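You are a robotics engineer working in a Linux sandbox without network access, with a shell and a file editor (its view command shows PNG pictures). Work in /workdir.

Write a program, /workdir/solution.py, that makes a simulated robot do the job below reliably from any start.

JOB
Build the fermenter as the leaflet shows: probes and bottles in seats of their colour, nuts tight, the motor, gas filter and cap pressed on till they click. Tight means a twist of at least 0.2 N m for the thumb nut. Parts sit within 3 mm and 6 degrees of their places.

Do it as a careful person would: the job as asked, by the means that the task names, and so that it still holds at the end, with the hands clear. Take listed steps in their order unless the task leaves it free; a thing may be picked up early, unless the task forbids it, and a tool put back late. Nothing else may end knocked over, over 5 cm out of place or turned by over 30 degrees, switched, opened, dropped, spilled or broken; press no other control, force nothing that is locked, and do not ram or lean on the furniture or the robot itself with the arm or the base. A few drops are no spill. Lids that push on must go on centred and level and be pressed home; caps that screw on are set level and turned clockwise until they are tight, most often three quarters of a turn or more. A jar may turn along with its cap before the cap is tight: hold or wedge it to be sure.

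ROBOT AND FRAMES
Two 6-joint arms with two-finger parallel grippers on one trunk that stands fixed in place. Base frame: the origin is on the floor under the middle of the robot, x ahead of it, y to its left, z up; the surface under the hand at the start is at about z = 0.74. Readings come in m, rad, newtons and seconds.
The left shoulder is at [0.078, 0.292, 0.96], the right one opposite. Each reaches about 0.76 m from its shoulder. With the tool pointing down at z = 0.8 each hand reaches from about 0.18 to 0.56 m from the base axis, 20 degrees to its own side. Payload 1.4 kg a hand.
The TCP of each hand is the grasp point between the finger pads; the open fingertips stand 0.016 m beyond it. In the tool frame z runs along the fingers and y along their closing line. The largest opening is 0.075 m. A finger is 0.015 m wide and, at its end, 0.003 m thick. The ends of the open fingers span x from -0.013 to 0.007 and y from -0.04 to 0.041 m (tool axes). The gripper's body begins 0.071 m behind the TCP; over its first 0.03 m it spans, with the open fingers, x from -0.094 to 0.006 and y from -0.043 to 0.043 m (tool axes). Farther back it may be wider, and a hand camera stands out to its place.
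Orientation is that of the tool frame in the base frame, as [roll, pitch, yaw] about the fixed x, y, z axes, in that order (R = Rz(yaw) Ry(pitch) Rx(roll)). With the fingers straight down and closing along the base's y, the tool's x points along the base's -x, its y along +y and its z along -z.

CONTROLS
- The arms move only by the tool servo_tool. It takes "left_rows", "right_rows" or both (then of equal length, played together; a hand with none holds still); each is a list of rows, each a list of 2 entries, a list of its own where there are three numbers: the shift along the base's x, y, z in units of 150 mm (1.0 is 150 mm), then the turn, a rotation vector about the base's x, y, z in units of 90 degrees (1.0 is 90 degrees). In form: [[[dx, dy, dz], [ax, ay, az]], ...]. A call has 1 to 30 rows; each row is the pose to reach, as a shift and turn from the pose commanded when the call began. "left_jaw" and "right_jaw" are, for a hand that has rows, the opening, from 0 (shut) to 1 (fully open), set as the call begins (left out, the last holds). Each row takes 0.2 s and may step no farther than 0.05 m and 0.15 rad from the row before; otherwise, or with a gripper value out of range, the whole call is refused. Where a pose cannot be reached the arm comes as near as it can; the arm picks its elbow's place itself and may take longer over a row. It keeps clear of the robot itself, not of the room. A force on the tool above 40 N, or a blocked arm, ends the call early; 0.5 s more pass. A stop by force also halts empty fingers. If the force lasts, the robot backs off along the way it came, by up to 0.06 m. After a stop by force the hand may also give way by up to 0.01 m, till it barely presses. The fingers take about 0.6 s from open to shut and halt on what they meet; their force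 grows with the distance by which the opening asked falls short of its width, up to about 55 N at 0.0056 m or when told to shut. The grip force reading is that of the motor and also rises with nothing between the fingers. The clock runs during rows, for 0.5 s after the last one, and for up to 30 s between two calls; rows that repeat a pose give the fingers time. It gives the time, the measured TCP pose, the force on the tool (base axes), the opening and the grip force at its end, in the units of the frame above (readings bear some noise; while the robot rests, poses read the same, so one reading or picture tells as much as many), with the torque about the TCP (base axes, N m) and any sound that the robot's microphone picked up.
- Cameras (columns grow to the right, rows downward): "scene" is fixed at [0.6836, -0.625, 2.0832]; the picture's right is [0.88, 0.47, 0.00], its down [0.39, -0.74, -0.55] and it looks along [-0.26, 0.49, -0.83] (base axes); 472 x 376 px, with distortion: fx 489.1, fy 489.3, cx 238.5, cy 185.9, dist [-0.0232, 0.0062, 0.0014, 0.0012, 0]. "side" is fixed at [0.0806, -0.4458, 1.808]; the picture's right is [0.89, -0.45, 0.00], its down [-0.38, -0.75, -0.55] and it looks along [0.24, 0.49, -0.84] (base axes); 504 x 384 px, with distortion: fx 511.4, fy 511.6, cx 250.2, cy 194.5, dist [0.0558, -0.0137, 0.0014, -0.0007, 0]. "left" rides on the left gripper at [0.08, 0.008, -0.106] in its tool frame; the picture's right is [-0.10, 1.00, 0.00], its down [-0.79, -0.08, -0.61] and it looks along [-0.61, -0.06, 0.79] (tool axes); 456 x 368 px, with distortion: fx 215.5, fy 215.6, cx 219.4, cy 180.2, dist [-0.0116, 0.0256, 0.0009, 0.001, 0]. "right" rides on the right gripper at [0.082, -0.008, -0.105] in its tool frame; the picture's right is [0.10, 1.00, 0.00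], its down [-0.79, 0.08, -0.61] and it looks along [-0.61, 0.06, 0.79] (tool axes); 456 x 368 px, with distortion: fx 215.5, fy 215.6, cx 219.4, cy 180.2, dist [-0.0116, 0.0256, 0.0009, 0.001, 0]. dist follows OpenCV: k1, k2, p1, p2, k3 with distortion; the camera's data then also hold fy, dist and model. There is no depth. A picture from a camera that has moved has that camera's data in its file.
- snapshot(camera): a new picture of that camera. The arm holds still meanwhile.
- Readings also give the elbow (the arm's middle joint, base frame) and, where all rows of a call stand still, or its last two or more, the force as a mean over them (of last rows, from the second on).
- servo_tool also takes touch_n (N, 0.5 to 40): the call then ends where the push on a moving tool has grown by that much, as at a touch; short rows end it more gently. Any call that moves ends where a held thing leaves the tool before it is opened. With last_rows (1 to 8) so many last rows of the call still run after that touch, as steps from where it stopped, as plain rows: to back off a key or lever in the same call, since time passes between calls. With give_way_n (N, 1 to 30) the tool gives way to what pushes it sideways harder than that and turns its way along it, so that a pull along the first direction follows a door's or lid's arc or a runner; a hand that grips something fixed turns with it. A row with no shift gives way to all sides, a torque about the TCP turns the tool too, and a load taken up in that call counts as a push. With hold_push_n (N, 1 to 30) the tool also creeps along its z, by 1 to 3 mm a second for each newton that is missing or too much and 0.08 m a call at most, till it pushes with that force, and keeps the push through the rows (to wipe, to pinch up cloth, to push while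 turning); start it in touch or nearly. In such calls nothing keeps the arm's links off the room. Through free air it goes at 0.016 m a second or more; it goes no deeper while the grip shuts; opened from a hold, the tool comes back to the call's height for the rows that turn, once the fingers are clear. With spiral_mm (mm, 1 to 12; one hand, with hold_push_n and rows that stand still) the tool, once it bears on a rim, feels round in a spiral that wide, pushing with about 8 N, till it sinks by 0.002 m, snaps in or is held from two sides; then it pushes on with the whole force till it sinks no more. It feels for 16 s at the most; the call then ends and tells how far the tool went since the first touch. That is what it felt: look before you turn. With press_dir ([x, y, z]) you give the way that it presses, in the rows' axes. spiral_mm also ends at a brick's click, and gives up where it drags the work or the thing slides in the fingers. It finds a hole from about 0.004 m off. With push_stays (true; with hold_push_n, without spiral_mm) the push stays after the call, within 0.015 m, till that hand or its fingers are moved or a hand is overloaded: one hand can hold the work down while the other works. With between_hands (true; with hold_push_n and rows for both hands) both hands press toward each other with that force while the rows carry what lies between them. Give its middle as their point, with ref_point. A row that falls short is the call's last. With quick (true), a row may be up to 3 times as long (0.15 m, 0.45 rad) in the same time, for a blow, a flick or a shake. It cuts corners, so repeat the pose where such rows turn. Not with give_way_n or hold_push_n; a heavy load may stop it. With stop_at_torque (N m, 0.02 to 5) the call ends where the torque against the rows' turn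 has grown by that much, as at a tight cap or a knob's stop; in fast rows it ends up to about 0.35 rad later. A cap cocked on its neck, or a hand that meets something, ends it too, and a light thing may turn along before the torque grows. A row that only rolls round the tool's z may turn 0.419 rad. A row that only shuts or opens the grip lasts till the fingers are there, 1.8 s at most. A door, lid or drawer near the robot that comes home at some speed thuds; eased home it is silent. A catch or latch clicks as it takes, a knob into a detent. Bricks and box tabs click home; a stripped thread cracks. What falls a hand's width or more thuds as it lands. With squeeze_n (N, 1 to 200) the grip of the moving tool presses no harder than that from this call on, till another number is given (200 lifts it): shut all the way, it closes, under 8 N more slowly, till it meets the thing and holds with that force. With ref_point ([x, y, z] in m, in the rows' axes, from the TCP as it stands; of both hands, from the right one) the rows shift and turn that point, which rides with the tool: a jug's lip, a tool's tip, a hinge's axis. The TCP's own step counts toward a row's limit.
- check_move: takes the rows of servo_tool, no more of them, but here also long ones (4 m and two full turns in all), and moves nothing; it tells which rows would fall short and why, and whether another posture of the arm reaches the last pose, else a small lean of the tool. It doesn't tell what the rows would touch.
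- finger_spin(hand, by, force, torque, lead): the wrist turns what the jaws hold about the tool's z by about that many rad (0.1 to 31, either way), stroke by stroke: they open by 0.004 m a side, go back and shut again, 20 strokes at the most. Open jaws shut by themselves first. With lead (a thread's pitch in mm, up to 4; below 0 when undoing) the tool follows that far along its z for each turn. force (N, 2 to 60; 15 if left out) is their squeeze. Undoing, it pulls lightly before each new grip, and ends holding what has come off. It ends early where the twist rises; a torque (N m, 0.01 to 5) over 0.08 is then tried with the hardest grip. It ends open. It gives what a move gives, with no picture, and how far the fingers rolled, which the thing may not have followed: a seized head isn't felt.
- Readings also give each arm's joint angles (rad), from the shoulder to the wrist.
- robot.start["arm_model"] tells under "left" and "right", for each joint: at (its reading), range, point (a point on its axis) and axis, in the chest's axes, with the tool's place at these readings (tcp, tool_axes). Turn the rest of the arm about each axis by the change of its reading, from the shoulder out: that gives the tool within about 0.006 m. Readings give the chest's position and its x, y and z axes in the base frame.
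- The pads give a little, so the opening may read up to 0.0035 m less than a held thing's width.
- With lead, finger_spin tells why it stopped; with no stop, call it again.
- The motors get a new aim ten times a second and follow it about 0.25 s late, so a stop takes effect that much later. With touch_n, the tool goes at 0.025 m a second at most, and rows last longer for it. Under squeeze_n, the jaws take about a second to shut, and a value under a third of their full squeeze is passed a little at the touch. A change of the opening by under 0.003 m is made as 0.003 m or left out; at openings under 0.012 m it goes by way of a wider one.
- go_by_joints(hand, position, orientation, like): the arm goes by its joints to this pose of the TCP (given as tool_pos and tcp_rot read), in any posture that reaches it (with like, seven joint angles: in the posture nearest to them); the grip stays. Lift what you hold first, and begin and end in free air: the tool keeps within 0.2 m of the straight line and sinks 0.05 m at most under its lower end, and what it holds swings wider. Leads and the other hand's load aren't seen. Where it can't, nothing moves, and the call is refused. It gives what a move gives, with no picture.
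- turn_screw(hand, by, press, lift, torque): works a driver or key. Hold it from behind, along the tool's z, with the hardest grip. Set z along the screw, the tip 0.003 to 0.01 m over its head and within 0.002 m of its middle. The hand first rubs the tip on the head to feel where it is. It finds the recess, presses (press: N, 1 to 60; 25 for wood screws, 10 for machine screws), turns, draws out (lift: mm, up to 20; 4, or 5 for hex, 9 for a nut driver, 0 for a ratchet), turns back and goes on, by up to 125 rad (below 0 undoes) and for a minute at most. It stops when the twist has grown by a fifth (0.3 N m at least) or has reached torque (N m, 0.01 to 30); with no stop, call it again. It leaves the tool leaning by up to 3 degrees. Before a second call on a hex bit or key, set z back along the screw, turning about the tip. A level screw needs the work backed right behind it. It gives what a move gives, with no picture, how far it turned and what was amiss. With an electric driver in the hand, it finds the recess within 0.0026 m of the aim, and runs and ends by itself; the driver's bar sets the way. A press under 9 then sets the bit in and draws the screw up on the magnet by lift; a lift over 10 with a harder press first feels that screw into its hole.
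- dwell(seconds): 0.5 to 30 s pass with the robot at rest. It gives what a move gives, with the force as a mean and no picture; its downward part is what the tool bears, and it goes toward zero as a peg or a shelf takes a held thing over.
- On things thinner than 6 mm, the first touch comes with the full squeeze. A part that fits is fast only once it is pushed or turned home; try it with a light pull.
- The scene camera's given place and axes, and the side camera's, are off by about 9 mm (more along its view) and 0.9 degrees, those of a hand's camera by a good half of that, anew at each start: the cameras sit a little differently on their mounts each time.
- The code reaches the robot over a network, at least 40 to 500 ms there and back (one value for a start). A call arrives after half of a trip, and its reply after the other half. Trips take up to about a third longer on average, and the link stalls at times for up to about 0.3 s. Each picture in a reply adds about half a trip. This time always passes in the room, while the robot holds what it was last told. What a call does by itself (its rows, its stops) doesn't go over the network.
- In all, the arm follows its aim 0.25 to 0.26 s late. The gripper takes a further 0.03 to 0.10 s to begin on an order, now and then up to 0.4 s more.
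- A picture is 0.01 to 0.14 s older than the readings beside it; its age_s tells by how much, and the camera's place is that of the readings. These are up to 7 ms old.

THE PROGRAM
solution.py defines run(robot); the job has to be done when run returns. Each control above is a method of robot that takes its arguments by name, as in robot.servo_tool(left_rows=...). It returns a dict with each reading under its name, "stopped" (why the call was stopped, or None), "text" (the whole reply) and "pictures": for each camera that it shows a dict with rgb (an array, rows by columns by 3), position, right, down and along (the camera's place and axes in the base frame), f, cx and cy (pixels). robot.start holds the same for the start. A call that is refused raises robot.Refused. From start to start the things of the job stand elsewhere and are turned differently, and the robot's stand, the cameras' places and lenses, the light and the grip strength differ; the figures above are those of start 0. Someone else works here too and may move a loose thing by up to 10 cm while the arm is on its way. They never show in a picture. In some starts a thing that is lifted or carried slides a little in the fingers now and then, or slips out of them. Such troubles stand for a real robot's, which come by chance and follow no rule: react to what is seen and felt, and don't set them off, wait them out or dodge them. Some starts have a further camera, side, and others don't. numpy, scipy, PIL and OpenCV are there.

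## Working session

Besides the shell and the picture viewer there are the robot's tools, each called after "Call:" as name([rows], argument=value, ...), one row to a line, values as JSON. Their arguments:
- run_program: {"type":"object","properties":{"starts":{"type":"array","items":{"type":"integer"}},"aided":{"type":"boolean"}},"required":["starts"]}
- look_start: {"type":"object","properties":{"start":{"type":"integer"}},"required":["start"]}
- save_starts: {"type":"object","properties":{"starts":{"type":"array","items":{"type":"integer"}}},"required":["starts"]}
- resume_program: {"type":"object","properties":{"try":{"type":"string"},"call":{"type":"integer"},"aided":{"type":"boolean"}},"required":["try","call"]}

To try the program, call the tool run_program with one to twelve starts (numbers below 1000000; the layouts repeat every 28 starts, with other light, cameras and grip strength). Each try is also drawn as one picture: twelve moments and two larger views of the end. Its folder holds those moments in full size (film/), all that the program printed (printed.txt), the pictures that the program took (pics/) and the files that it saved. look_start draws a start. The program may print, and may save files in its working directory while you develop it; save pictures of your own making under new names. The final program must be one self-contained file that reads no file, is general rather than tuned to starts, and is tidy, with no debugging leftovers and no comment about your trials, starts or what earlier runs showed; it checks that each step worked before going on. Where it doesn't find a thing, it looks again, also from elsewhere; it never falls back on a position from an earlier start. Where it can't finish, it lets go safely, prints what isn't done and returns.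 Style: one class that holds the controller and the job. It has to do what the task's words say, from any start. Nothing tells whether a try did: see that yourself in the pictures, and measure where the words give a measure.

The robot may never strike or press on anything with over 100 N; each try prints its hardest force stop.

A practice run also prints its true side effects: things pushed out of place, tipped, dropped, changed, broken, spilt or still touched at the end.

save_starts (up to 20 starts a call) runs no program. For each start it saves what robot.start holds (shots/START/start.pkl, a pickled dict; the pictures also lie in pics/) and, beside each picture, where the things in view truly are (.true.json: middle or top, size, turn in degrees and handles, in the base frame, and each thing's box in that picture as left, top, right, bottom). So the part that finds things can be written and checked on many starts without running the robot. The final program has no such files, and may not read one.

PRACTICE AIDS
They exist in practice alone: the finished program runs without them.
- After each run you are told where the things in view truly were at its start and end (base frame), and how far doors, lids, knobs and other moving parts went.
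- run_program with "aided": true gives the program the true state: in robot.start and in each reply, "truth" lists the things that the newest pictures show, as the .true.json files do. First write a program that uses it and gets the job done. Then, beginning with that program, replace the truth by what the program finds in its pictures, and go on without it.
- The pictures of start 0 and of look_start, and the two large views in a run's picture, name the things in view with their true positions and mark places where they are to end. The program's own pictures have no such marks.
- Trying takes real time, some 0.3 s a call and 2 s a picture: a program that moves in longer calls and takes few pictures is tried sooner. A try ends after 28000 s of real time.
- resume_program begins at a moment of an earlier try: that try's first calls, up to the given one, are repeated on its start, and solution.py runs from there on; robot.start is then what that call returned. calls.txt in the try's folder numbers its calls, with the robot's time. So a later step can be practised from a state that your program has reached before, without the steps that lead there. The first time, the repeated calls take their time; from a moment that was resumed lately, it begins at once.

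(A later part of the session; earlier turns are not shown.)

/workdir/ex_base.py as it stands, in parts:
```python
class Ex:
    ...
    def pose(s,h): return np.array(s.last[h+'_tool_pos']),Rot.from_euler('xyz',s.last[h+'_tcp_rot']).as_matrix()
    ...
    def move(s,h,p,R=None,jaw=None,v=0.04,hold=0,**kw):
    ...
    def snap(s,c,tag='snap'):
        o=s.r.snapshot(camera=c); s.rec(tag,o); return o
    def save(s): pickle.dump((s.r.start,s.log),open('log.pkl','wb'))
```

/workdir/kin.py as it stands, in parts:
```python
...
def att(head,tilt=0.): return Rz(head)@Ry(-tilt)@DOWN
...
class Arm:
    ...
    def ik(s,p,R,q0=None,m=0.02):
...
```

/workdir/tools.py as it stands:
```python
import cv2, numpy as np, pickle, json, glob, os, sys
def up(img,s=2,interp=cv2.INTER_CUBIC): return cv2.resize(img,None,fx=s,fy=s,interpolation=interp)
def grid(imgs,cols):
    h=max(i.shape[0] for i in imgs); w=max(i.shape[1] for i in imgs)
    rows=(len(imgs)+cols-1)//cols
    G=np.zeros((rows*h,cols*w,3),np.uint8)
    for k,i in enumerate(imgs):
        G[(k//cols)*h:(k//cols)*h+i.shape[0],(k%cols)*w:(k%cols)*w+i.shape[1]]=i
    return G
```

```bash
cd /workdir; ls -l --time-style=full-iso runs/00[56]*/{log.pkl,solution.py}; cat runs/005*/printed.txt | tr -s ' ' | sed 's/\. / /g; s/\[ /[/g'
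```

```text
-rw-r--r-- 1 agent agent 432675 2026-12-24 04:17:49.794033195 +0000 runs/005_start20/log.pkl
-rw-r--r-- 1 agent agent   4946 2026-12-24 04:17:00.334781026 +0000 runs/005_start20/solution.py
-rw-r--r-- 1 agent agent 433028 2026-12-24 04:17:49.854033192 +0000 runs/005_start27/log.pkl
-rw-r--r-- 1 agent agent   4946 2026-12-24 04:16:58.981811008 +0000 runs/005_start27/solution.py
left t 2.5 [0.4 0.2 1 ] err [-6.8 -2.5 1.5] [-0.3 0.7 0.7] F [-3.8, 0.1, -1.2] 0.075
3.4 cmd [10 0 0 0 0 0.] q [10.1 -13.7 13.1 9.7 -6.4 16.9] F [-0.9, -0.3, -1.5]
4.2 cmd [20 0 0 0 0 0.] q [11.1 -13.7 13 7.6 -6.9 10.7] F [-2.8, 0.7, -1.1]
5.1 cmd [30 0 0 0 0 0.] q [24.5 -14.7 13.6 6.1 -6.4 10 ] F [-2.3, 1.7, -0.7]
6.1 cmd [40 0 0 0 0 0.] q [31.8 -14 11.9 8.1 -6.6 10.4] F [-1.6, 1.6, -0.4]
6.9 cmd [45 0 0 0 0 0.] q [36.1 -15.2 12.7 7.2 -7.4 9.6] F [-1.9, 2.0, -1.4]
7.8 cmd [50 0 0 0 0 0.] q [42.3 -14.2 12.2 7.1 -6.3 10.8] F [-2.7, 0.7, -0.8]
8.7 cmd [50 0 0 0 0 0.] q [42.6 -14.1 12 7.2 -6.2 11 ] F [-2.3, 0.5, -0.3]
9.6 cmd [30 0 0 0 0 0.] q [36.4 -14.1 11.3 7.7 -7.2 10.9] F [-1.5, 0.1, -0.5]
10.5 cmd [10 0 0 0 0 0.] q [13.9 -13.9 10.9 8 -6.4 10.4] F [-2.1, 0.3, -0.7]
11.4 cmd [0 0 0 0 0 0.] q [5.4 -13.5 11.9 6.6 -6.6 9.1] F [-1.9, 0.5, -0.9]
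12.3 cmd [-5 0 0 0 0 0.] q [1.9 -11.7 8.6 9.5 -5 8.6] F [-2.0, 0.5, 0.1]
13.2 cmd [-10 0 0 0 0 0.] q [-1.3 -13.9 10.9 7 -6.3 9.3] F [-1.1, 0.9, -0.3]
14.1 cmd [-20 0 0 0 0 0.] q [-11.6 -12.5 9.7 7.3 -4.4 9.1] F [-1.4, -0.5, -0.4]
15.0 cmd [0 0 0 0 0 0.] q [-6.4 -12.2 9 7.3 -6.3 9.2] F [0.1, 0.2, 0.3]

15.9 cmd [0 10 0 0 0 0.] q [-6.4 -12.3 10.6 5.7 -6.3 9.2] F [-1.8, 0.8, -0.1]
16.8 cmd [0 20 0 0 0 0.] q [-3 5.2 7.8 7.7 -5.9 8.4] F [-2.3, 1.3, -0.9]
17.7 cmd [0 30 0 0 0 0.] q [-2.6 5 9.9 3.9 -5 10.6] F [-1.2, 0.7, 0.0]
18.6 cmd [0 40 0 0 0 0.] q [-2.3 14.5 11.8 3 -4.8 9.4] F [-1.9, 0.6, 0.4]
19.5 cmd [0 45 0 0 0 0.] q [-2.5 30.7 8.3 4.8 -4.7 9.7] F [-2.3, 0.8, -1.1]
20.4 cmd [0 50 0 0 0 0.] q [-2.3 28.8 11.4 1.8 -4.1 9.9] F [-1.4, 1.0, -0.2]
21.3 cmd [0 50 0 0 0 0.] q [-2.3 28.8 11.4 1.8 -4.1 9.9] F [-1.5, 1.7, 0.4]
22.2 cmd [0 30 0 0 0 0.] q [-2 28.9 9.6 3.5 -4.1 10.1] F [-1.3, 1.7, 0.0]
23.1 cmd [0 10 0 0 0 0.] q [-2.5 27.5 10.4 2.6 -5.8 9.6] F [1.5, -0.7, 0.8]
24.0 cmd [0 0 0 0 0 0.] q [-2.7 27.4 9.8 3.3 -5.9 9.4] F [2.3, 0.5, -1.2]
25.1 cmd [0 -5 0 0 0 0.] q [-2.7 21.4 8.6 3.2 -5.9 9.2] F [1.4, -0.9, -1.2]
26.0 cmd [0 -10 0 0 0 0.] q [-2.3 20 7.3 4 -5.4 9.5] F [0.6, -0.2, -1.6]
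26.9 cmd [0 -20 0 0 0 0.] q [-1.9 0.5 11.1 1 -5.6 9.2] F [1.4, -0.2, -0.2]
27.8 cmd [0 0 0 0 0 0.] q [-2.2 0.7 11.5 0.3 -5.6 8.8] F [0.5, -0.4, -0.7]

28.7 cmd [0 0 10 0 0 0.] q [-2.1 2.4 9.7 2.4 -6.1 9 ] F [2.1, -0.5, 0.7]
29.6 cmd [0 0 20 0 0 0.] q [-2.6 2.1 10.8 1.5 -6.2 8.5] F [1.0, -0.3, 1.2]
30.5 cmd [0 0 30 0 0 0.] q [-2.7 3.1 22.4 1.2 -6.6 7.9] F [-0.4, 0.8, -0.3]
31.4 cmd [0 0 40 0 0 0.] q [-2.3 2.5 41.4 -0 -4.9 8 ] F [2.1, -0.3, 0.6]
32.3 cmd [0 0 45 0 0 0.] q [-2.3 2.8 42.2 0.7 -5.4 8.1] F [1.9, -0.3, 1.1]
33.2 cmd [0 0 50 0 0 0.] q [-2.2 2.4 43.1 0.2 -5.4 8.1] F [0.7, 0.1, 1.2]
34.1 cmd [0 0 50 0 0 0.] q [-1.7 2.6 42.5 0.7 -5.4 8.6] F [1.7, -0.2, 1.6]
35.0 cmd [0 0 30 0 0 0.] q [-0.9 3.5 40.8 2 -3.3 9.4] F [0.4, 0.2, -1.1]
35.9 cmd [0 0 10 0 0 0.] q [-2.4 2.6 23.8 -0.7 -6.4 7.2] F [-1.4, 0.4, -1.3]
36.8 cmd [0 0 0 0 0 0.] q [-1.9 2.1 22.9 -1.2 -5.8 7.7] F [-1.2, 1.2, -1.7]
37.7 cmd [0 0 -5 0 0 0.] q [-1.9 3.1 9 1.3 -6.1 7.2] F [-0.9, -0.1, -0.7]
38.5 cmd [0 0 -10 0 0 0.] q [-2.3 4.1 4.8 0.8 -4.8 8.6] F [-1.2, 0.2, -0.3]
39.4 cmd [0 0 -20 0 0 0.] q [-1.5 3.1 -7.5 1.4 -5.4 8.9] F [-1.9, 0.5, -0.8]
40.3 cmd [0 0 0 0 0 0.] q [-2 2.9 -7.1 1.2 -5.5 8.4] F [1.2, -0.1, 0.7]

41.2 cmd [0 0 0 10 0 0.] q [-1.6 2.7 -6.6 4 -5.3 8.8] F [0.5, 0.5, -0.1]
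42.1 cmd [0 0 0 20 0 0.] q [-1.8 3 -7.3 8.5 -5.7 6.9] F [0.5, -0.4, 0.2]
43.1 cmd [0 0 0 30 0 0.] q [-1.2 1.8 0.5 9.2 -5.5 7.8] F [1.8, -0.6, 0.1]
44.2 cmd [0 0 0 40 0 0.] q [-0.9 2.1 -0.1 22.2 -4.6 8.6] F [1.0, -0.4, 0.2]
45.1 cmd [0 0 0 45 0 0.] q [-1 1.7 0.9 33.9 -5 8 ] F [0.9, -0.1, -0.1]
46.0 cmd [0 0 0 50 0 0.] q [-0.3 2.1 -0.4 37 -4.4 8.8] F [1.0, 0.5, 0.3]
46.9 cmd [0 0 0 50 0 0.] q [-0.3 2.1 -0.4 37 -4.4 8.8] F [0.8, 0.0, 0.2]
47.8 cmd [0 0 0 30 0 0.] q [-0.8 2.2 -0.1 36.4 -5.5 8.3] F [-0.1, 0.8, 0.1]
49.0 cmd [0 0 0 10 0 0.] q [-0.5 2.6 0.1 23.4 -5.3 7.1] F [0.4, -0.4, 0.4]
49.9 cmd [0 0 0 0 0 0.] q [-1.2 2.7 -0.2 16.3 -5.4 8.1] F [-0.3, -0.2, 0.1]
50.8 cmd [0 0 0 -5 0 0.] q [-1.4 0.5 2.5 4.6 -4.5 7.4] F [1.8, -0.6, 0.4]
51.7 cmd [0 0 0 -10 0 0.] q [-0.7 2.1 -0.5 0.9 -4 7.8] F [-0.3, -0.5, -0.5]
52.6 cmd [0 0 0 -20 0 0.] q [-1.2 2.1 0.2 -5.1 -4.4 9.2] F [-1.2, 0.9, 0.4]
53.5 cmd [0 0 0 0 0 0.] q [-0.3 2.1 -0.1 -4.7 -4.6 8.1] F [-0.9, -0.5, 0.2]

54.4 cmd [0 0 0 0 10 0.] q [-0.1 0.8 1.6 -6.3 -1.1 8.2] F [0.2, -1.0, 0.4]
55.4 cmd [0 0 0 0 20 0.] q [-1.9 1.2 0.6 -5.7 6.4 8.4] F [-0.4, -0.5, 0.2]
56.2 cmd [0 0 0 0 30 0.] q [-1.3 0.5 1.5 -6 13.7 9 ] F [-0.2, -0.4, -0.3]
57.1 cmd [0 0 0 0 40 0.] q [-0.9 0.6 1.7 -6.4 24.9 7.4] F [2.8, 0.1, 0.6]
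58.1 cmd [0 0 0 0 45 0.] q [-0.1 0.7 1.2 -6.3 31.3 8.2] F [0.3, -0.6, -0.6]
59.0 cmd [0 0 0 0 50 0.] q [0.4 -0 2.7 -7.1 38.7 8.8] F [0.0, 0.1, 0.4]
59.9 cmd [0 0 0 0 50 0.] q [0.1 0.3 2.3 -7 38.6 8.5] F [0.6, 1.1, 0.0]
60.8 cmd [0 0 0 0 30 0.] q [-0.6 1.4 0.7 -5.2 36.1 7.8] F [-0.6, 0.0, -0.2]
61.7 cmd [0 0 0 0 10 0.] q [-0.2 2.5 -1.7 -3.2 23.5 8.2] F [0.7, -0.1, 0.5]
62.6 cmd [0 0 0 0 0 0.] q [0.4 1.2 1.7 -5.6 18.5 8.8] F [-0.9, 0.6, -0.8]
63.5 cmd [0 0 0 0 -5 0.] q [0.7 2 0.5 -4.6 13.2 9.1] F [0.7, 0.4, -0.5]
64.4 cmd [0 0 0 0 -10 0.] q [-0.6 1.6 0.2 -3.2 0.2 7.8] F [-0.3, 0.5, -0.6]
65.4 cmd [0 0 0 0 -20 0.] q [0.7 1.7 -0 -3.1 0.4 9.1] F [-0.4, 0.7, 0.8]
66.3 cmd [0 0 0 0 0 0.] q [-2.1 2.2 -0.4 -3.1 0.9 6.3] F [-0.6, 1.0, -0.5]

67.2 cmd [0 0 0 0 0 10.] q [-1.3 2.2 -0.3 -3.1 1 7.1] F [-0.4, -0.2, -0.7]
68.1 cmd [0 0 0 0 0 20.] q [0.2 2.4 -0.7 -2.8 1.6 10.6] F [-0.4, -0.5, -0.4]
69.0 cmd [0 0 0 0 0 30.] q [0.5 2.6 -0.9 -2.7 1.9 17.8] F [-0.5, 0.2, -0.1]
69.9 cmd [0 0 0 0 0 40.] q [0.5 0.9 1.1 -4.9 2.6 29.5] F [0.3, 0.2, 0.8]
70.8 cmd [0 0 0 0 0 45.] q [1.1 2.8 -1.6 -2 2.9 35.1] F [0.8, -0.5, 0.5]
71.7 cmd [0 0 0 0 0 50.] q [1.4 2.8 -2 -1.6 2.9 46.2] F [0.7, 0.5, -0.3]
72.6 cmd [0 0 0 0 0 50.] q [1 1.4 0.1 -3.8 1.4 46.7] F [0.0, 0.0, 0.7]
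73.5 cmd [0 0 0 0 0 30.] q [0 2.5 -2 -1.8 1.4 42.9] F [1.8, -0.2, -0.1]
74.4 cmd [0 0 0 0 0 10.] q [1.3 2.4 -0.7 -2.6 2.5 32.3] F [-0.3, 0.7, -0.4]
75.4 cmd [0 0 0 0 0 0.] q [-0.6 2 -0.5 -2.7 1.2 13.7] F [1.8, -0.6, 0.6]
76.3 cmd [0 0 0 0 0 -5.] q [-0.9 0.9 1 -4.1 1.4 7.5] F [1.6, -1.1, 0.2]
77.2 cmd [0 0 0 0 0 -10.] q [-1 2.4 -1 -2.5 1.5 4.4] F [1.7, 0.0, 0.8]
78.1 cmd [0 0 0 0 0 -20.] q [-1 2.3 -0.9 -2.5 1.5 -2.6] F [-0.1, -0.4, -0.3]
79.0 cmd [0 0 0 0 0 0.] q [1.2 1.5 0.2 -3.4 3.4 -4.4] F [0.6, 0.6, 0.1]

79.9 cmd [10 10 -10 10 10 10.] q [5.2 0.8 2 -4.2 4.4 1.6] F [0.3, 0.6, 0.0]
80.8 cmd [20 20 -20 20 20 20.] q [13.9 2.8 -2 7.8 6.7 12.6] F [-3.4, 1.3, -2.3]
81.7 cmd [30 30 -30 30 30 30.] q [24.5 13.6 -13.6 18.5 15.9 16.5] F [-2.8, 1.0, -1.8]
82.6 cmd [40 40 -40 40 40 40.] q [34 22.7 -18.9 24.7 24.7 24.5] F [-2.7, 1.6, -1.4]
83.7 cmd [42 42 -42 42 42 42.] q [35.2 22 -19.8 27.3 27.4 29.6] F [-2.3, 1.1, -1.0]
84.6 cmd [44 44 -44 44 44 44.] q [36.1 23.1 -21.5 28.6 29.7 32.5] F [-3.3, 1.4, -1.2]
85.6 cmd [46 46 -46 46 46 46.] q [36.3 23.3 -21.7 28.6 29.7 32.8] F [-2.6, 0.7, -1.1]
86.5 cmd [46 46 -46 46 46 46.] q [36.5 23.8 -22.4 28.9 29.8 33 ] F [-2.4, 1.9, -1.1]
87.4 cmd [46 46 -46 46 46 46.] q [37 22 -19.9 26.3 30.4 33.4] F [-2.8, 1.5, -1.7]
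88.3 cmd [46 46 -46 46 46 46.] q [37 22 -20.3 26.7 30.4 33.4] F [-2.9, 1.6, -1.6]
89.2 cmd [30 30 -30 30 30 30.] q [30.9 23.3 -22.1 29.4 27.5 32.6] F [-0.2, -0.1, -0.1]
90.2 cmd [10 10 -10 10 10 10.] q [21.8 22.8 -22.9 20.8 26.4 27 ] F [2.6, -2.1, 1.1]
91.2 cmd [0 0 0 0 0 0.] q [7.1 21.5 -8.5 10.6 11.9 13.5] F [3.3, -1.6, 1.1]
92.1 cmd [-5 -5 5 -5 -5 -5.] q [6.5 22.8 -10.3 10.4 9.6 11 ] F [1.5, -0.7, 0.8]
93.2 cmd [-10 -10 10 -10 -10 -10.] q [3.3 15.3 -0.6 -1 10.2 5.4] F [3.1, -1.5, 1.5]
94.0 cmd [-20 -20 20 -20 -20 -20.] q [-11.9 10.7 0.1 -5.6 -6 -5 ] F [3.7, -2.1, 1.4]
95.0 cmd [0 0 0 0 0 0.] q [-6.2 10.2 2.7 -7.3 -4.3 -6.2] F [1.0, 0.9, -0.6]
98.7 [-5.8 12.8 -0 -3.7 -4.6 -6.1]
102.4 [-5.8 12.8 -2 -3.7 -4.6 -6.1]
106.1 [-3.8 10.8 -2 -3.7 -4.6 -6.1]
 
left t 2.3 [0.4 0.2 1 ] err [-7.4 -0.1 1.1] [-0.2 1.1 0.6] F [-3.2, 0.7, -0.6] 0.075
3.2 cmd [10 0 0 0 0 0.] q [2.9 -12.9 13.3 9.5 -7.8 9.8] F [-2.6, 0.3, -0.4]
4.2 cmd [20 0 0 0 0 0.] q [17.2 -12.3 12 9.2 -7.7 8.9] F [-2.5, 1.2, -0.5]
5.1 cmd [30 0 0 0 0 0.] q [23.2 -12.6 12.7 8.7 -7.5 9.9] F [-3.4, 0.6, -1.4]
6.0 cmd [40 0 0 0 0 0.] q [38.9 -14 14 6.7 -8.3 7.5] F [-1.8, 0.8, -0.1]
7.0 cmd [45 0 0 0 0 0.] q [40.8 -13.5 13.3 6.9 -8.3 7.4] F [-1.2, 0.6, -0.1]
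7.9 cmd [50 0 0 0 0 0.] q [44.1 -14.1 14 6.4 -9.3 7.7] F [-3.4, 1.3, -1.1]
8.8 cmd [50 0 0 0 0 0.] q [44.1 -13.7 13.5 6.5 -9.3 7.6] F [-1.5, 0.9, 0.1]
9.8 cmd [30 0 0 0 0 0.] q [35.5 -11.3 9.8 8.4 -7.4 7.1] F [-1.8, -0.8, -0.3]
10.7 cmd [10 0 0 0 0 0.] q [13.1 -11.5 10 8.3 -7.3 7.7] F [-0.7, 0.2, -0.1]
11.6 cmd [0 0 0 0 0 0.] q [2.6 -11 9.7 8.1 -7.5 6.4] F [-1.9, 0.2, -0.9]
12.5 cmd [-5 0 0 0 0 0.] q [-1 -11.8 10.9 6.8 -7.2 6.8] F [-1.9, -1.0, -1.1]
13.5 cmd [-10 0 0 0 0 0.] q [-7.8 -12.7 12.4 5.3 -6.5 3.9] F [-2.3, -0.2, -0.1]
14.4 cmd [-20 0 0 0 0 0.] q [-16 -11.3 9.7 6.7 -6.3 4.8] F [-1.9, -0.8, -1.4]
15.3 cmd [0 0 0 0 0 0.] q [-5.2 -13.3 12.9 5.5 -6.5 3.6] F [-0.3, 1.2, 0.2]

16.2 cmd [0 10 0 0 0 0.] q [-2.8 -9.4 8.7 7.8 -6.8 5.1] F [-3.0, 0.4, -0.7]
17.3 cmd [0 20 0 0 0 0.] q [-2.8 -0.6 9.9 4 -6.6 4.3] F [-1.3, 0.5, 0.3]
18.2 cmd [0 30 0 0 0 0.] q [-3.2 14.4 7.8 6.4 -7.8 3.5] F [-2.5, 0.6, -0.8]
19.1 cmd [0 40 0 0 0 0.] q [-2.7 15.1 10.2 1.3 -7.2 4 ] F [-1.1, 0.8, 0.1]
20.1 cmd [0 45 0 0 0 0.] q [-3 25.5 6.7 3.6 -7.4 4 ] F [-2.4, 0.0, -0.5]
21.0 cmd [0 50 0 0 0 0.] q [-2.4 25.9 7.7 2.8 -5.4 4.6] F [-1.3, 0.6, -0.7]
21.9 cmd [0 50 0 0 0 0.] q [-2.3 25.5 9.9 1 -5.4 4.7] F [-1.5, -0.4, -0.1]
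22.9 cmd [0 30 0 0 0 0.] q [-2.3 25.5 9.5 1.4 -5.4 4.7] F [-0.9, 0.7, -0.6]
23.8 cmd [0 10 0 0 0 0.] q [-1.7 24.4 9.9 1.2 -5.1 5.3] F [-0.4, 0.0, -1.1]
24.7 cmd [0 0 0 0 0 0.] q [-3.4 24.7 8.6 1.5 -7.2 3.5] F [-1.0, -1.1, -0.5]
25.6 cmd [0 -5 0 0 0 0.] q [-2.2 21.2 10 -0.1 -6 4.6] F [0.2, -0.3, -1.1]
26.6 cmd [0 -10 0 0 0 0.] q [-2.4 12.6 8.4 0.5 -6.8 4.1] F [1.1, 0.4, -0.4]
27.5 cmd [0 -20 0 0 0 0.] q [-3.5 -0.1 10.3 -1.3 -7.4 4.4] F [2.5, 0.1, -1.0]
28.4 cmd [0 0 0 0 0 0.] q [-1.7 -2.5 10.1 -0.6 -7.1 3.2] F [0.8, -0.7, 0.2]

29.4 cmd [0 0 10 0 0 0.] q [-1.9 -2.6 10.7 -1.1 -7.2 2.9] F [1.1, 0.1, 1.4]
30.4 cmd [0 0 20 0 0 0.] q [-2.1 -4.2 20.5 -2 -6.9 4 ] F [1.7, 0.0, 0.9]
31.3 cmd [0 0 30 0 0 0.] q [-1.8 -2 24.7 -1 -6.1 2.7] F [1.5, -0.8, 1.8]
32.2 cmd [0 0 40 0 0 0.] q [-2.1 -2.4 28.5 -0.4 -6.7 4.5] F [1.1, 0.3, 0.8]
33.2 cmd [0 0 45 0 0 0.] q [-1.8 -3.7 37.7 -2 -6.4 4.1] F [2.1, 0.1, 0.5]
34.2 cmd [0 0 50 0 0 0.] q [-1.4 -3.1 46 -1.2 -4.9 3.8] F [2.0, -0.7, 1.7]
35.1 cmd [0 0 50 0 0 0.] q [-1.6 -1.6 44.4 0.9 -5.5 3.7] F [1.1, 0.3, 0.6]
36.1 cmd [0 0 30 0 0 0.] q [-2.2 -1.2 40.1 1.3 -6.7 3 ] F [-2.2, 1.2, -1.0]
37.1 cmd [0 0 10 0 0 0.] q [-1.6 -1.7 21.5 0.8 -6.6 3.8] F [-1.3, 0.8, -1.8]
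38.0 cmd [0 0 0 0 0 0.] q [-0.7 0.6 14.6 3.4 -5.9 4.6] F [-2.8, 0.7, -1.5]
39.0 cmd [0 0 -5 0 0 0.] q [-1.2 -1.1 8.8 1.4 -6.4 4.8] F [-3.0, 0.3, -1.1]
39.9 cmd [0 0 -10 0 0 0.] q [-1.6 -0.4 7.5 2.1 -6.5 4.4] F [-2.2, 0.7, -1.0]
40.9 cmd [0 0 -20 0 0 0.] q [-0.5 -1.8 -6.2 0.6 -6 4.6] F [-1.6, 1.4, -0.9]
41.8 cmd [0 0 0 0 0 0.] q [-0.5 -1.8 -6.2 0.6 -6 4.6] F [0.9, 0.5, -0.1]

42.7 cmd [0 0 0 10 0 0.] q [-1.2 -2.9 -4.6 0.2 -6 5 ] F [-0.6, 0.7, 0.5]
43.9 cmd [0 0 0 20 0 0.] q [-0.9 -1.8 -5.7 7.7 -5.2 3.6] F [1.1, 0.1, 0.2]
44.8 cmd [0 0 0 30 0 0.] q [-1.4 -1.9 -5 17.3 -6.1 2.6] F [0.4, 0.5, -0.2]
45.7 cmd [0 0 0 40 0 0.] q [-0.7 -2.3 -2.4 21.4 -5.6 3.6] F [1.4, 0.2, 0.0]
46.6 cmd [0 0 0 45 0 0.] q [-0.6 -2.5 -2.4 26.9 -4.9 3.9] F [1.7, 0.7, 0.9]
47.6 cmd [0 0 0 50 0 0.] q [-1 -1.7 -4.2 42.3 -5.5 4 ] F [-0.5, -0.1, -0.8]
48.5 cmd [0 0 0 50 0 0.] q [-0.4 -0.9 -5.2 44.9 -4 4.7] F [-0.1, 0.7, -0.9]
49.4 cmd [0 0 0 30 0 0.] q [-1.6 -0.8 -5.4 44.4 -6.1 3.5] F [0.3, 0.0, 1.0]
50.4 cmd [0 0 0 10 0 0.] q [-0.8 -1.5 -3.6 21.7 -5.6 3.4] F [1.7, -0.4, 1.3]
51.3 cmd [0 0 0 0 0 0.] q [-1.5 -2.2 -2.3 9.5 -6.6 3.3] F [2.3, -0.6, -0.3]
52.2 cmd [0 0 0 -5 0 0.] q [-1.4 -1.2 -3.4 6.2 -7.5 4.2] F [0.3, -0.3, 0.0]
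53.2 cmd [0 0 0 -10 0 0.] q [-1.2 -1.1 -3.1 5.8 -7.5 4.4] F [-0.4, -0.5, -0.8]
54.1 cmd [0 0 0 -20 0 0.] q [-1.3 -0.6 -4.2 -2.5 -6.2 3.9] F [0.5, 0.2, 0.5]
55.0 cmd [0 0 0 0 0 0.] q [-1.3 -0.6 -4.2 -2.5 -6.2 3.9] F [1.8, 0.1, 0.4]

56.0 cmd [0 0 0 0 10 0.] q [-0.1 -1.1 -4.1 -1.8 -0.9 5.1] F [0.7, -0.1, 0.4]
56.9 cmd [0 0 0 0 20 0.] q [-2 -1.4 -2.8 -3.4 4.3 3.2] F [1.2, 0.0, -0.1]
58.0 cmd [0 0 0 0 30 0.] q [-1.5 -1.3 -2.8 -3.2 13.6 3.7] F [0.9, -1.2, 0.4]
59.0 cmd [0 0 0 0 40 0.] q [-0.3 -1.4 -2.2 -4.8 24.5 4.9] F [0.4, 0.3, 0.3]
59.9 cmd [0 0 0 0 45 0.] q [0 -1.7 -2.1 -3.7 31.6 5.3] F [0.4, 0.8, 0.9]
60.8 cmd [0 0 0 0 50 0.] q [0.5 -3.1 0.3 -5.2 37.7 3.8] F [1.1, 0.3, 0.2]
61.8 cmd [0 0 0 0 50 0.] q [0.7 -3 0.1 -4.9 38.7 4 ] F [1.0, -0.6, 0.8]
62.7 cmd [0 0 0 0 30 0.] q [0.1 -2.3 -0.9 -3.5 35.1 3.5] F [0.9, 0.8, 1.8]
63.6 cmd [0 0 0 0 10 0.] q [0.4 -2 -1 -3.5 27.9 3.7] F [1.6, 0.2, 0.5]
64.5 cmd [0 0 0 0 0 0.] q [0.4 -1.5 -0.9 -3.8 17.5 3.7] F [0.3, -0.5, -0.4]
65.5 cmd [0 0 0 0 -5 0.] q [-1.1 -2.5 -0.2 -3.8 8.4 4.1] F [1.1, 0.1, 0.8]
66.4 cmd [0 0 0 0 -10 0.] q [0.3 -0.9 -2 -2.3 5.8 3.6] F [0.8, -0.5, 0.4]
67.3 cmd [0 0 0 0 -20 0.] q [0.6 -1 -2.2 -1.9 -1.6 3.9] F [0.8, 0.0, 0.2]
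68.2 cmd [0 0 0 0 0 0.] q [0 -1.4 -1.6 -2.6 -3.6 3.3] F [0.1, -0.3, 1.6]

69.2 cmd [0 0 0 0 0 10.] q [1.3 -0.7 -2.6 -1.7 -1.2 6.5] F [-0.2, 0.5, -0.7]
70.1 cmd [0 0 0 0 0 20.] q [0.5 -2.2 -0.5 -3.7 -2.4 8.6] F [1.1, -0.7, 0.3]
71.0 cmd [0 0 0 0 0 30.] q [0.3 -2.3 0.1 -4.1 -2.2 15.4] F [1.6, -1.2, 1.0]
72.0 cmd [0 0 0 0 0 40.] q [-0.2 -2.2 -0.4 -3.8 -2.1 26.7] F [1.6, -0.2, 0.8]
72.9 cmd [0 0 0 0 0 45.] q [-0.4 -2.5 -0 -4 -2.2 37.3] F [1.0, -0.4, 0.6]
73.9 cmd [0 0 0 0 0 50.] q [-0.2 -2.4 0.3 -4.3 -2 38.5] F [-0.3, -0.3, 0.9]
74.8 cmd [0 0 0 0 0 50.] q [-0.2 -2.4 0.3 -4.3 -2 38.5] F [1.3, -0.6, 0.8]
75.7 cmd [0 0 0 0 0 30.] q [0.2 -1.1 -1.2 -2.3 -2.6 38 ] F [0.9, -0.3, 0.4]
76.6 cmd [0 0 0 0 0 10.] q [-0.5 -0.2 -2.1 -1.8 -1.3 23.5] F [0.0, -0.5, 0.6]
77.6 cmd [0 0 0 0 0 0.] q [-0.7 -0.7 -1.4 -2.2 -2.3 12.5] F [-0.3, -0.1, -0.4]
78.5 cmd [0 0 0 0 0 -5.] q [0.8 -0.8 -1.3 -2 -1.7 5.2] F [0.4, 0.1, -0.2]
79.4 cmd [0 0 0 0 0 -10.] q [0.8 -0.8 -1.3 -2 -1.7 5.2] F [-0.5, 0.0, -0.4]
80.3 cmd [0 0 0 0 0 -20.] q [0.6 -0.4 -1.9 -1.7 -1.2 -3.1] F [0.3, -0.1, -0.7]
81.3 cmd [0 0 0 0 0 0.] q [0.5 -1.4 -0.3 -2.7 -3.3 -4.2] F [-0.2, 0.5, 0.7]

82.2 cmd [10 10 -10 10 10 10.] q [8.5 -0.7 -1.8 -1.1 0.2 4.6] F [-0.7, -0.2, 0.1]
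83.2 cmd [20 20 -20 20 20 20.] q [17.4 -1.8 0.5 1.1 8.4 13.6] F [-1.6, 0.6, -1.3]
84.1 cmd [30 30 -30 30 30 30.] q [27.3 13.1 -12.2 17 17.1 22.2] F [-3.2, 1.0, -1.7]
85.0 cmd [40 40 -40 40 40 40.] q [36.4 19.4 -18.2 24.8 26 33.6] F [-3.4, 1.3, -2.1]
85.9 cmd [42 42 -42 42 42 42.] q [36.6 19.6 -18.4 27.2 26.6 35.9] F [-3.6, 1.4, -1.3]
86.9 cmd [44 44 -44 44 44 44.] q [36.6 19.6 -18.8 27.6 26.6 35.9] F [-3.3, 0.8, -1.1]
87.8 cmd [46 46 -46 46 46 46.] q [43.6 29.5 -32 38.2 33.7 35.3] F [-2.0, 1.4, -1.1]
88.7 cmd [46 46 -46 46 46 46.] q [43.3 30.1 -32.8 40.2 33.1 35.1] F [-3.1, 1.5, -2.1]
89.7 cmd [46 46 -46 46 46 46.] q [43.3 30.1 -33.2 40.6 33.1 35.1] F [-2.9, 1.2, -1.3]
90.6 cmd [46 46 -46 46 46 46.] q [43.5 30.6 -34 40.9 33.1 35.3] F [-2.8, 2.2, -2.0]
91.6 cmd [30 30 -30 30 30 30.] q [37.6 27.7 -29.5 36.9 31.8 35.3] F [0.7, -0.5, 0.9]
92.5 cmd [10 10 -10 10 10 10.] q [15.2 27.9 -25.9 28.4 24.2 24.9] F [2.8, -0.2, 1.1]
93.5 cmd [0 0 0 0 0 0.] q [10.9 26.1 -14.9 17.2 17.9 13.6] F [2.3, -1.0, 0.6]
94.4 cmd [-5 -5 5 -5 -5 -5.] q [3.3 20.1 -9.3 9.9 9.4 5.7] F [2.7, -1.5, 1.2]
95.3 cmd [-10 -10 10 -10 -10 -10.] q [-3.5 16.2 -3.7 4.3 2.7 2.8] F [4.2, -1.5, 1.1]
96.4 cmd [-20 -20 20 -20 -20 -20.] q [-10.9 1.3 7.7 -7.7 -0.9 -5.2] F [3.6, -0.5, 1.4]
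97.3 cmd [0 0 0 0 0 0.] q [-4 3 7.8 -8 -3.5 -6.3] F [0.2, 0.4, 0.0]
101.0 [-2.9 1.3 8 -8.1 -2.6 -6.2]
104.7 [-2.9 1.3 8 -8.1 -2.6 -6.2]
108.5 [-2.9 1.3 8 -8.1 -2.6 -6.2]
 
```

```bash
cd /workdir
cat > ex1.py <<'E'
def run(robot):
    e=Ex(robot); T={t['name']:np.array(t['centre']) for t in robot.start['truth']}
    obs=[(np.array(t['centre'][:2]),max(t['size'][:2])/2,t['foot_top_z'][1]) for t in robot.start['truth']]
    Y=T['yellow temperature probe']; B=np.array([Y[0]-0.095,Y[1]+0.255,0.75])
    obs+=[(B[:2]+d,0.01,0.89) for d in ([0.08,0],[-0.03,0.075],[-0.03,-0.075])]+[(Y[:2]+[0,0.05],0.03,0.87)]
    A={h:Arm(robot.start['arm_model'][h]) for h in('left','right')}
    def view(h,name,X,heads,tilts,ahead=0.04,jaw=None):
        sh=np.array([0.06,0.3 if h=='left' else -0.3]); first=True
        for hd in heads:
          for t in tilts:
            R=att(np.arctan2(*(X[:2]-sh)[::-1])+np.radians(hd),np.radians(t)); p=X-R@[ahead,0,0.02]
            for pt,r,m in (([0,0,0.016],0.06,0.025),([0.08,0,-0.106],0.04,0.05),([-0.05,0,-0.07],0.09,0.04)):
                w=p+R@pt; top=max([0.77]+[z for c,rr,z in obs if np.hypot(*(w[:2]-c))<r+rr]); p[2]+=max(0,top+m-w[2])
            if A[h].ik(p,R,m=0.08)[1]>1e-3 or p[0]<0.2: continue
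            c,Rc=e.cmd[h]
            def hi(p,R):
                for z in np.arange(0.985,p[2],-0.01):
                    if A[h].ik(np.r_[p[:2],z],R,m=0.05)[1]<1e-3: return np.r_[p[:2],z]
                return p
            e.move(h,hi(c,Rc),Rc); e.move(h,hi(p,R),R,jaw=jaw); o=e.move(h,p,R,hold=2)
            if any('reach' in k for k in o): e.cmd[h]=e.pose(h)
            e.snap(h,name)
    for n in ('fermenter head',): view('left',n,T[n],(-90,-45,0,45,90),(0,30))
    for n in ('sealing ring','culture vessel','baffle cage'): view('left',n,T[n],(-50,0,50),(0,35),0.06)
    view('left','base',B+[0,0,0.03],(-60,0,50,100),(0,30),0.06)
    view('left','post',B+[0.08,0,0.12],(0,40),(10,40))
    e.move('left',[0.35,0.3,1.0],att(0,0.3));e.move('left',[0.3,0.5,1.0],att(0.5,0.3))
    for j in (0.75,0.5,0.25,0.1,0):
        e.move('left',[0.3,0.5,1.0],jaw=j,hold=5); e.snap('left','jaw')
    for n in ('yellow temperature probe','blue acidity probe','black sampling tube'): view('right',n,T[n]+[0,0,0.05],(-20,20),(5,45),0.03)
    for n in ('acid bottle','inoculum vial','thumb nut','stirrer'): view('right',n,T[n],(-30,30),(0,35))
    for x,y in ((0.28,-0.1),(0.28,-0.25),(0.4,-0.35),(0.55,-0.2)): view('right','area',np.array([x,y,0.75]),(0,),(0,35))
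    e.snap('scene');e.snap('side')
    e.save()
    print(' '*3000)
E
cat kin.py ex_base.py ex1.py > solution.py
```

```text
(no output)
```

Call:
run_program(starts=[27,20,35], aided=true)

```text
start 27: the program ran to its end; ended at 396 s after 278 calls; force stops 0; side effects: none; picture: runs/006_start27/film.png
truly, at the start (base frame, m): culture vessel middle [0.474, 0.375, 0.792], turned 167.0 degrees; baffle cage middle [0.458, 0.646, 0.784], turned 73.0 degrees; sealing ring middle [0.285, 0.407, 0.748], turned -105.0 degrees; fermenter head middle [0.244, 0.606, 0.755], turned 104.0 degrees; stirrer middle [0.499, -0.052, 0.812], turned -142.0 degrees; blue acidity probe middle [0.431, -0.188, 0.83], turned -90.0 degrees; yellow temperature probe middle [0.431, -0.098, 0.83], turned -90.0 degrees; black sampling tube middle [0.431, -0.278, 0.823], turned -90.0 degrees; green gas tube middle [0.431, -0.143, 0.827], turned -90.0 degrees; red condenser middle [0.431, -0.233, 0.886], turned -90.0 degrees; acid bottle middle [0.3, -0.106, 0.778], turned -97.0 degrees; alkali bottle middle [0.226, -0.327, 0.778], turned 76.0 degrees; inoculum vial middle [0.323, -0.277, 0.772], turned -83.0 degrees; thumb nut middle [0.334, -0.048, 0.749], turned 143.0 degrees; thumb nut middle [0.176, 0.092, 0.749], turned -102.0 degrees; thumb nut middle [0.235, -0.091, 0.749], turned 170.0 degrees
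truly, at the end (base frame, m): culture vessel middle [0.474, 0.375, 0.792], turned 167.0 degrees; baffle cage middle [0.458, 0.646, 0.784], turned 73.0 degrees; sealing ring middle [0.285, 0.407, 0.748], turned -105.0 degrees; fermenter head middle [0.244, 0.606, 0.755], turned 104.0 degrees; blue acidity probe middle [0.431, -0.188, 0.83], turned -90.0 degrees; black sampling tube middle [0.431, -0.278, 0.823], turned -90.0 degrees; green gas tube middle [0.431, -0.143, 0.827], turned -90.0 degrees; red condenser middle [0.431, -0.233, 0.886], turned -90.0 degrees; acid bottle middle [0.3, -0.106, 0.778], turned -97.0 degrees; alkali bottle middle [0.226, -0.327, 0.778], turned 76.0 degrees; inoculum vial middle [0.323, -0.277, 0.772], turned -83.0 degrees; thumb nut middle [0.334, -0.048, 0.749], turned 143.0 degrees; thumb nut middle [0.176, 0.092, 0.749], turned -102.0 degrees; thumb nut middle [0.235, -0.091, 0.749], turned 170.0 degrees; stirrer motor middle [0.605, -0.233, 0.768], turned -72.0 degrees; gas filter middle [0.474, 0.096, 0.757], turned 73.0 degrees

start 20: the program ran to its end; ended at 326 s after 242 calls; force stops 0; side effects: none; picture: runs/006_start20/film.png
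truly, at the start (base frame, m): culture vessel middle [0.498, 0.353, 0.792], turned -61.0 degrees; baffle cage middle [0.458, 0.525, 0.784], turned -22.0 degrees; sealing ring middle [0.326, 0.342, 0.748], turned 4.0 degrees; fermenter head middle [0.266, 0.541, 0.755], turned -92.0 degrees; stirrer middle [0.572, -0.289, 0.812], turned -72.0 degrees; blue acidity probe middle [0.481, -0.238, 0.83], turned -90.0 degrees; yellow temperature probe middle [0.481, -0.148, 0.83], turned -90.0 degrees; black sampling tube middle [0.481, -0.328, 0.823], turned -90.0 degrees; green gas tube middle [0.481, -0.193, 0.827], turned -90.0 degrees; red condenser middle [0.481, -0.283, 0.886], turned -90.0 degrees; acid bottle middle [0.574, -0.358, 0.778], turned 112.0 degrees; alkali bottle middle [0.314, -0.279, 0.778], turned 12.0 degrees; inoculum vial middle [0.217, -0.048, 0.772], turned 85.0 degrees; thumb nut middle [0.227, -0.226, 0.749], turned -149.0 degrees; thumb nut middle [0.594, -0.12, 0.749], turned -93.0 degrees; thumb nut middle [0.362, -0.078, 0.749], turned -160.0 degrees
truly, at the end (base frame, m): culture vessel middle [0.498, 0.353, 0.792], turned -61.0 degrees; baffle cage middle [0.458, 0.525, 0.784], turned -22.0 degrees; sealing ring middle [0.326, 0.342, 0.748], turned 4.0 degrees; fermenter head middle [0.266, 0.541, 0.755], turned -92.0 degrees; stirrer middle [0.572, -0.289, 0.812], turned -72.0 degrees; blue acidity probe middle [0.481, -0.238, 0.83], turned -90.0 degrees; yellow temperature probe middle [0.481, -0.148, 0.83], turned -90.0 degrees; black sampling tube middle [0.481, -0.328, 0.823], turned -90.0 degrees; green gas tube middle [0.481, -0.193, 0.827], turned -90.0 degrees; red condenser middle [0.481, -0.283, 0.886], turned -90.0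 degrees; acid bottle middle [0.574, -0.358, 0.778], turned 112.0 degrees; alkali bottle middle [0.314, -0.279, 0.778], turned 12.0 degrees; inoculum vial middle [0.217, -0.048, 0.772], turned 85.0 degrees; thumb nut middle [0.227, -0.226, 0.749], turned -149.0 degrees; thumb nut middle [0.594, -0.12, 0.749], turned -93.0 degrees; thumb nut middle [0.362, -0.078, 0.749], turned -160.0 degrees

start 35: the program ran to its end; ended at 299 s after 198 calls; force stops 0; side effects: none; picture: runs/006_start35/film.png
truly, at the start (base frame, m): culture vessel middle [0.539, 0.449, 0.792], turned -122.0 degrees; baffle cage middle [0.653, 0.65, 0.784], turned 149.0 degrees; sealing ring middle [0.353, 0.476, 0.748], turned -104.0 degrees; fermenter head middle [0.347, 0.749, 0.755], turned -71.0 degrees; stirrer middle [0.409, 0.016, 0.812], turned 19.0 degrees; blue acidity probe middle [0.531, -0.138, 0.83], turned -90.0 degrees; yellow temperature probe middle [0.531, -0.048, 0.83], turned -90.0 degrees; black sampling tube middle [0.531, -0.228, 0.823], turned -90.0 degrees; green gas tube middle [0.531, -0.093, 0.827], turned -90.0 degrees; red condenser middle [0.531, -0.183, 0.886], turned -90.0 degrees; acid bottle middle [0.45, -0.214, 0.778], turned 146.0 degrees; alkali bottle middle [0.629, -0.229, 0.778], turned -144.0 degrees; inoculum vial middle [0.325, -0.037, 0.772], turned -61.0 degrees; thumb nut middle [0.26, 0.215, 0.749], turned -177.0 degrees; thumb nut middle [0.576, -0.116, 0.749], turned -50.0 degrees; thumb nut middle [0.305, -0.285, 0.749], turned -178.0 degrees
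truly, at the end (base frame, m): culture vessel middle [0.539, 0.449, 0.792], turned -122.0 degrees; baffle cage middle [0.653, 0.65, 0.784], turned 149.0 degrees; sealing ring middle [0.353, 0.476, 0.748], turned -104.0 degrees; fermenter head middle [0.347, 0.749, 0.755], turned -71.0 degrees; stirrer middle [0.409, 0.016, 0.812], turned 19.0 degrees; blue acidity probe middle [0.531, -0.138, 0.83], turned -90.0 degrees; yellow temperature probe middle [0.531, -0.048, 0.83], turned -90.0 degrees; black sampling tube middle [0.531, -0.228, 0.823], turned -90.0 degrees; green gas tube middle [0.531, -0.093, 0.827], turned -90.0 degrees; red condenser middle [0.531, -0.183, 0.886], turned -90.0 degrees; acid bottle middle [0.45, -0.214, 0.778], turned 146.0 degrees; alkali bottle middle [0.629, -0.229, 0.778], turned -144.0 degrees; inoculum vial middle [0.325, -0.037, 0.772], turned -61.0 degrees; thumb nut middle [0.26, 0.215, 0.749], turned -177.0 degrees; thumb nut middle [0.305, -0.285, 0.749], turned -178.0 degrees; stirrer motor middle [0.345, -0.189, 0.768], turned -127.0 degrees
```

```bash
cd /workdir; cat >> tools.py <<'E'
def loadrun(d):
    st,log=pickle.load(open(f'{d}/log.pkl','rb')); out=[]; last=st
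    for t,o,c in log:
        if 'left_tool_pos' in o: last=o
        for cam,p in o['pictures'].items():
            out.append(dict(tag=t,cam=cam,pic=p,read=last,truth=o.get('truth'),cmd=c))
    return st,out
def label(im,t):
    im=np.ascontiguousarray(im); cv2.putText(im,str(t),(3,14),cv2.FONT_HERSHEY_SIMPLEX,0.5,(0,255,255),1,cv2.LINE_AA); return im
E
python3 -c "
from tools import *
for s in (27,20,35):
  st,V=loadrun(f'runs/006_start{s}'); 
  import itertools
  print(s,[(k[:8],next(g)[0]) for k,g in itertools.groupby(enumerate(V),lambda a:a[1]['tag'])])
  if s==20:
    cv2.imwrite('v/a.png',grid([label(cv2.convertScaleAbs(v['pic']['rgb'][::-1,::-1,::-1][110:,30:-30],alpha=1.3),i) for i,v in enumerate(V) if v['cam']=='left'][:30],5))
    cv2.imwrite('v/b.png',grid([label(cv2.convertScaleAbs(v['pic']['rgb'][::-1,::-1,::-1][110:,30:-30],alpha=1.3),i) for i,v in enumerate(V) if v['cam']=='right'][:30],5))
"
```

```text
27 [('fermente', 0), ('sealing ', 10), ('culture ', 16), ('baffle c', 21), ('base', 24), ('post', 32), ('jaw', 36), ('yellow t', 41), ('blue aci', 44), ('black sa', 46), ('acid bot', 50), ('inoculum', 54), ('thumb nu', 58), ('stirrer', 62), ('area', 64), ('snap', 71)]
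20 [('fermente', 0), ('sealing ', 10), ('culture ', 16), ('baffle c', 19), ('base', 22), ('post', 29), ('jaw', 32), ('yellow t', 37), ('blue aci', 39), ('black sa', 41), ('acid bot', 43), ('inoculum', 45), ('thumb nu', 49), ('stirrer', 53), ('area', 55), ('snap', 62)]
35 [('fermente', 0), ('sealing ', 3), ('culture ', 9), ('base', 12), ('post', 19), ('jaw', 21), ('yellow t', 26), ('blue aci', 28), ('black sa', 30), ('acid bot', 32), ('inoculum', 34), ('thumb nu', 38), ('stirrer', 42), ('area', 44), ('snap', 51)]
```

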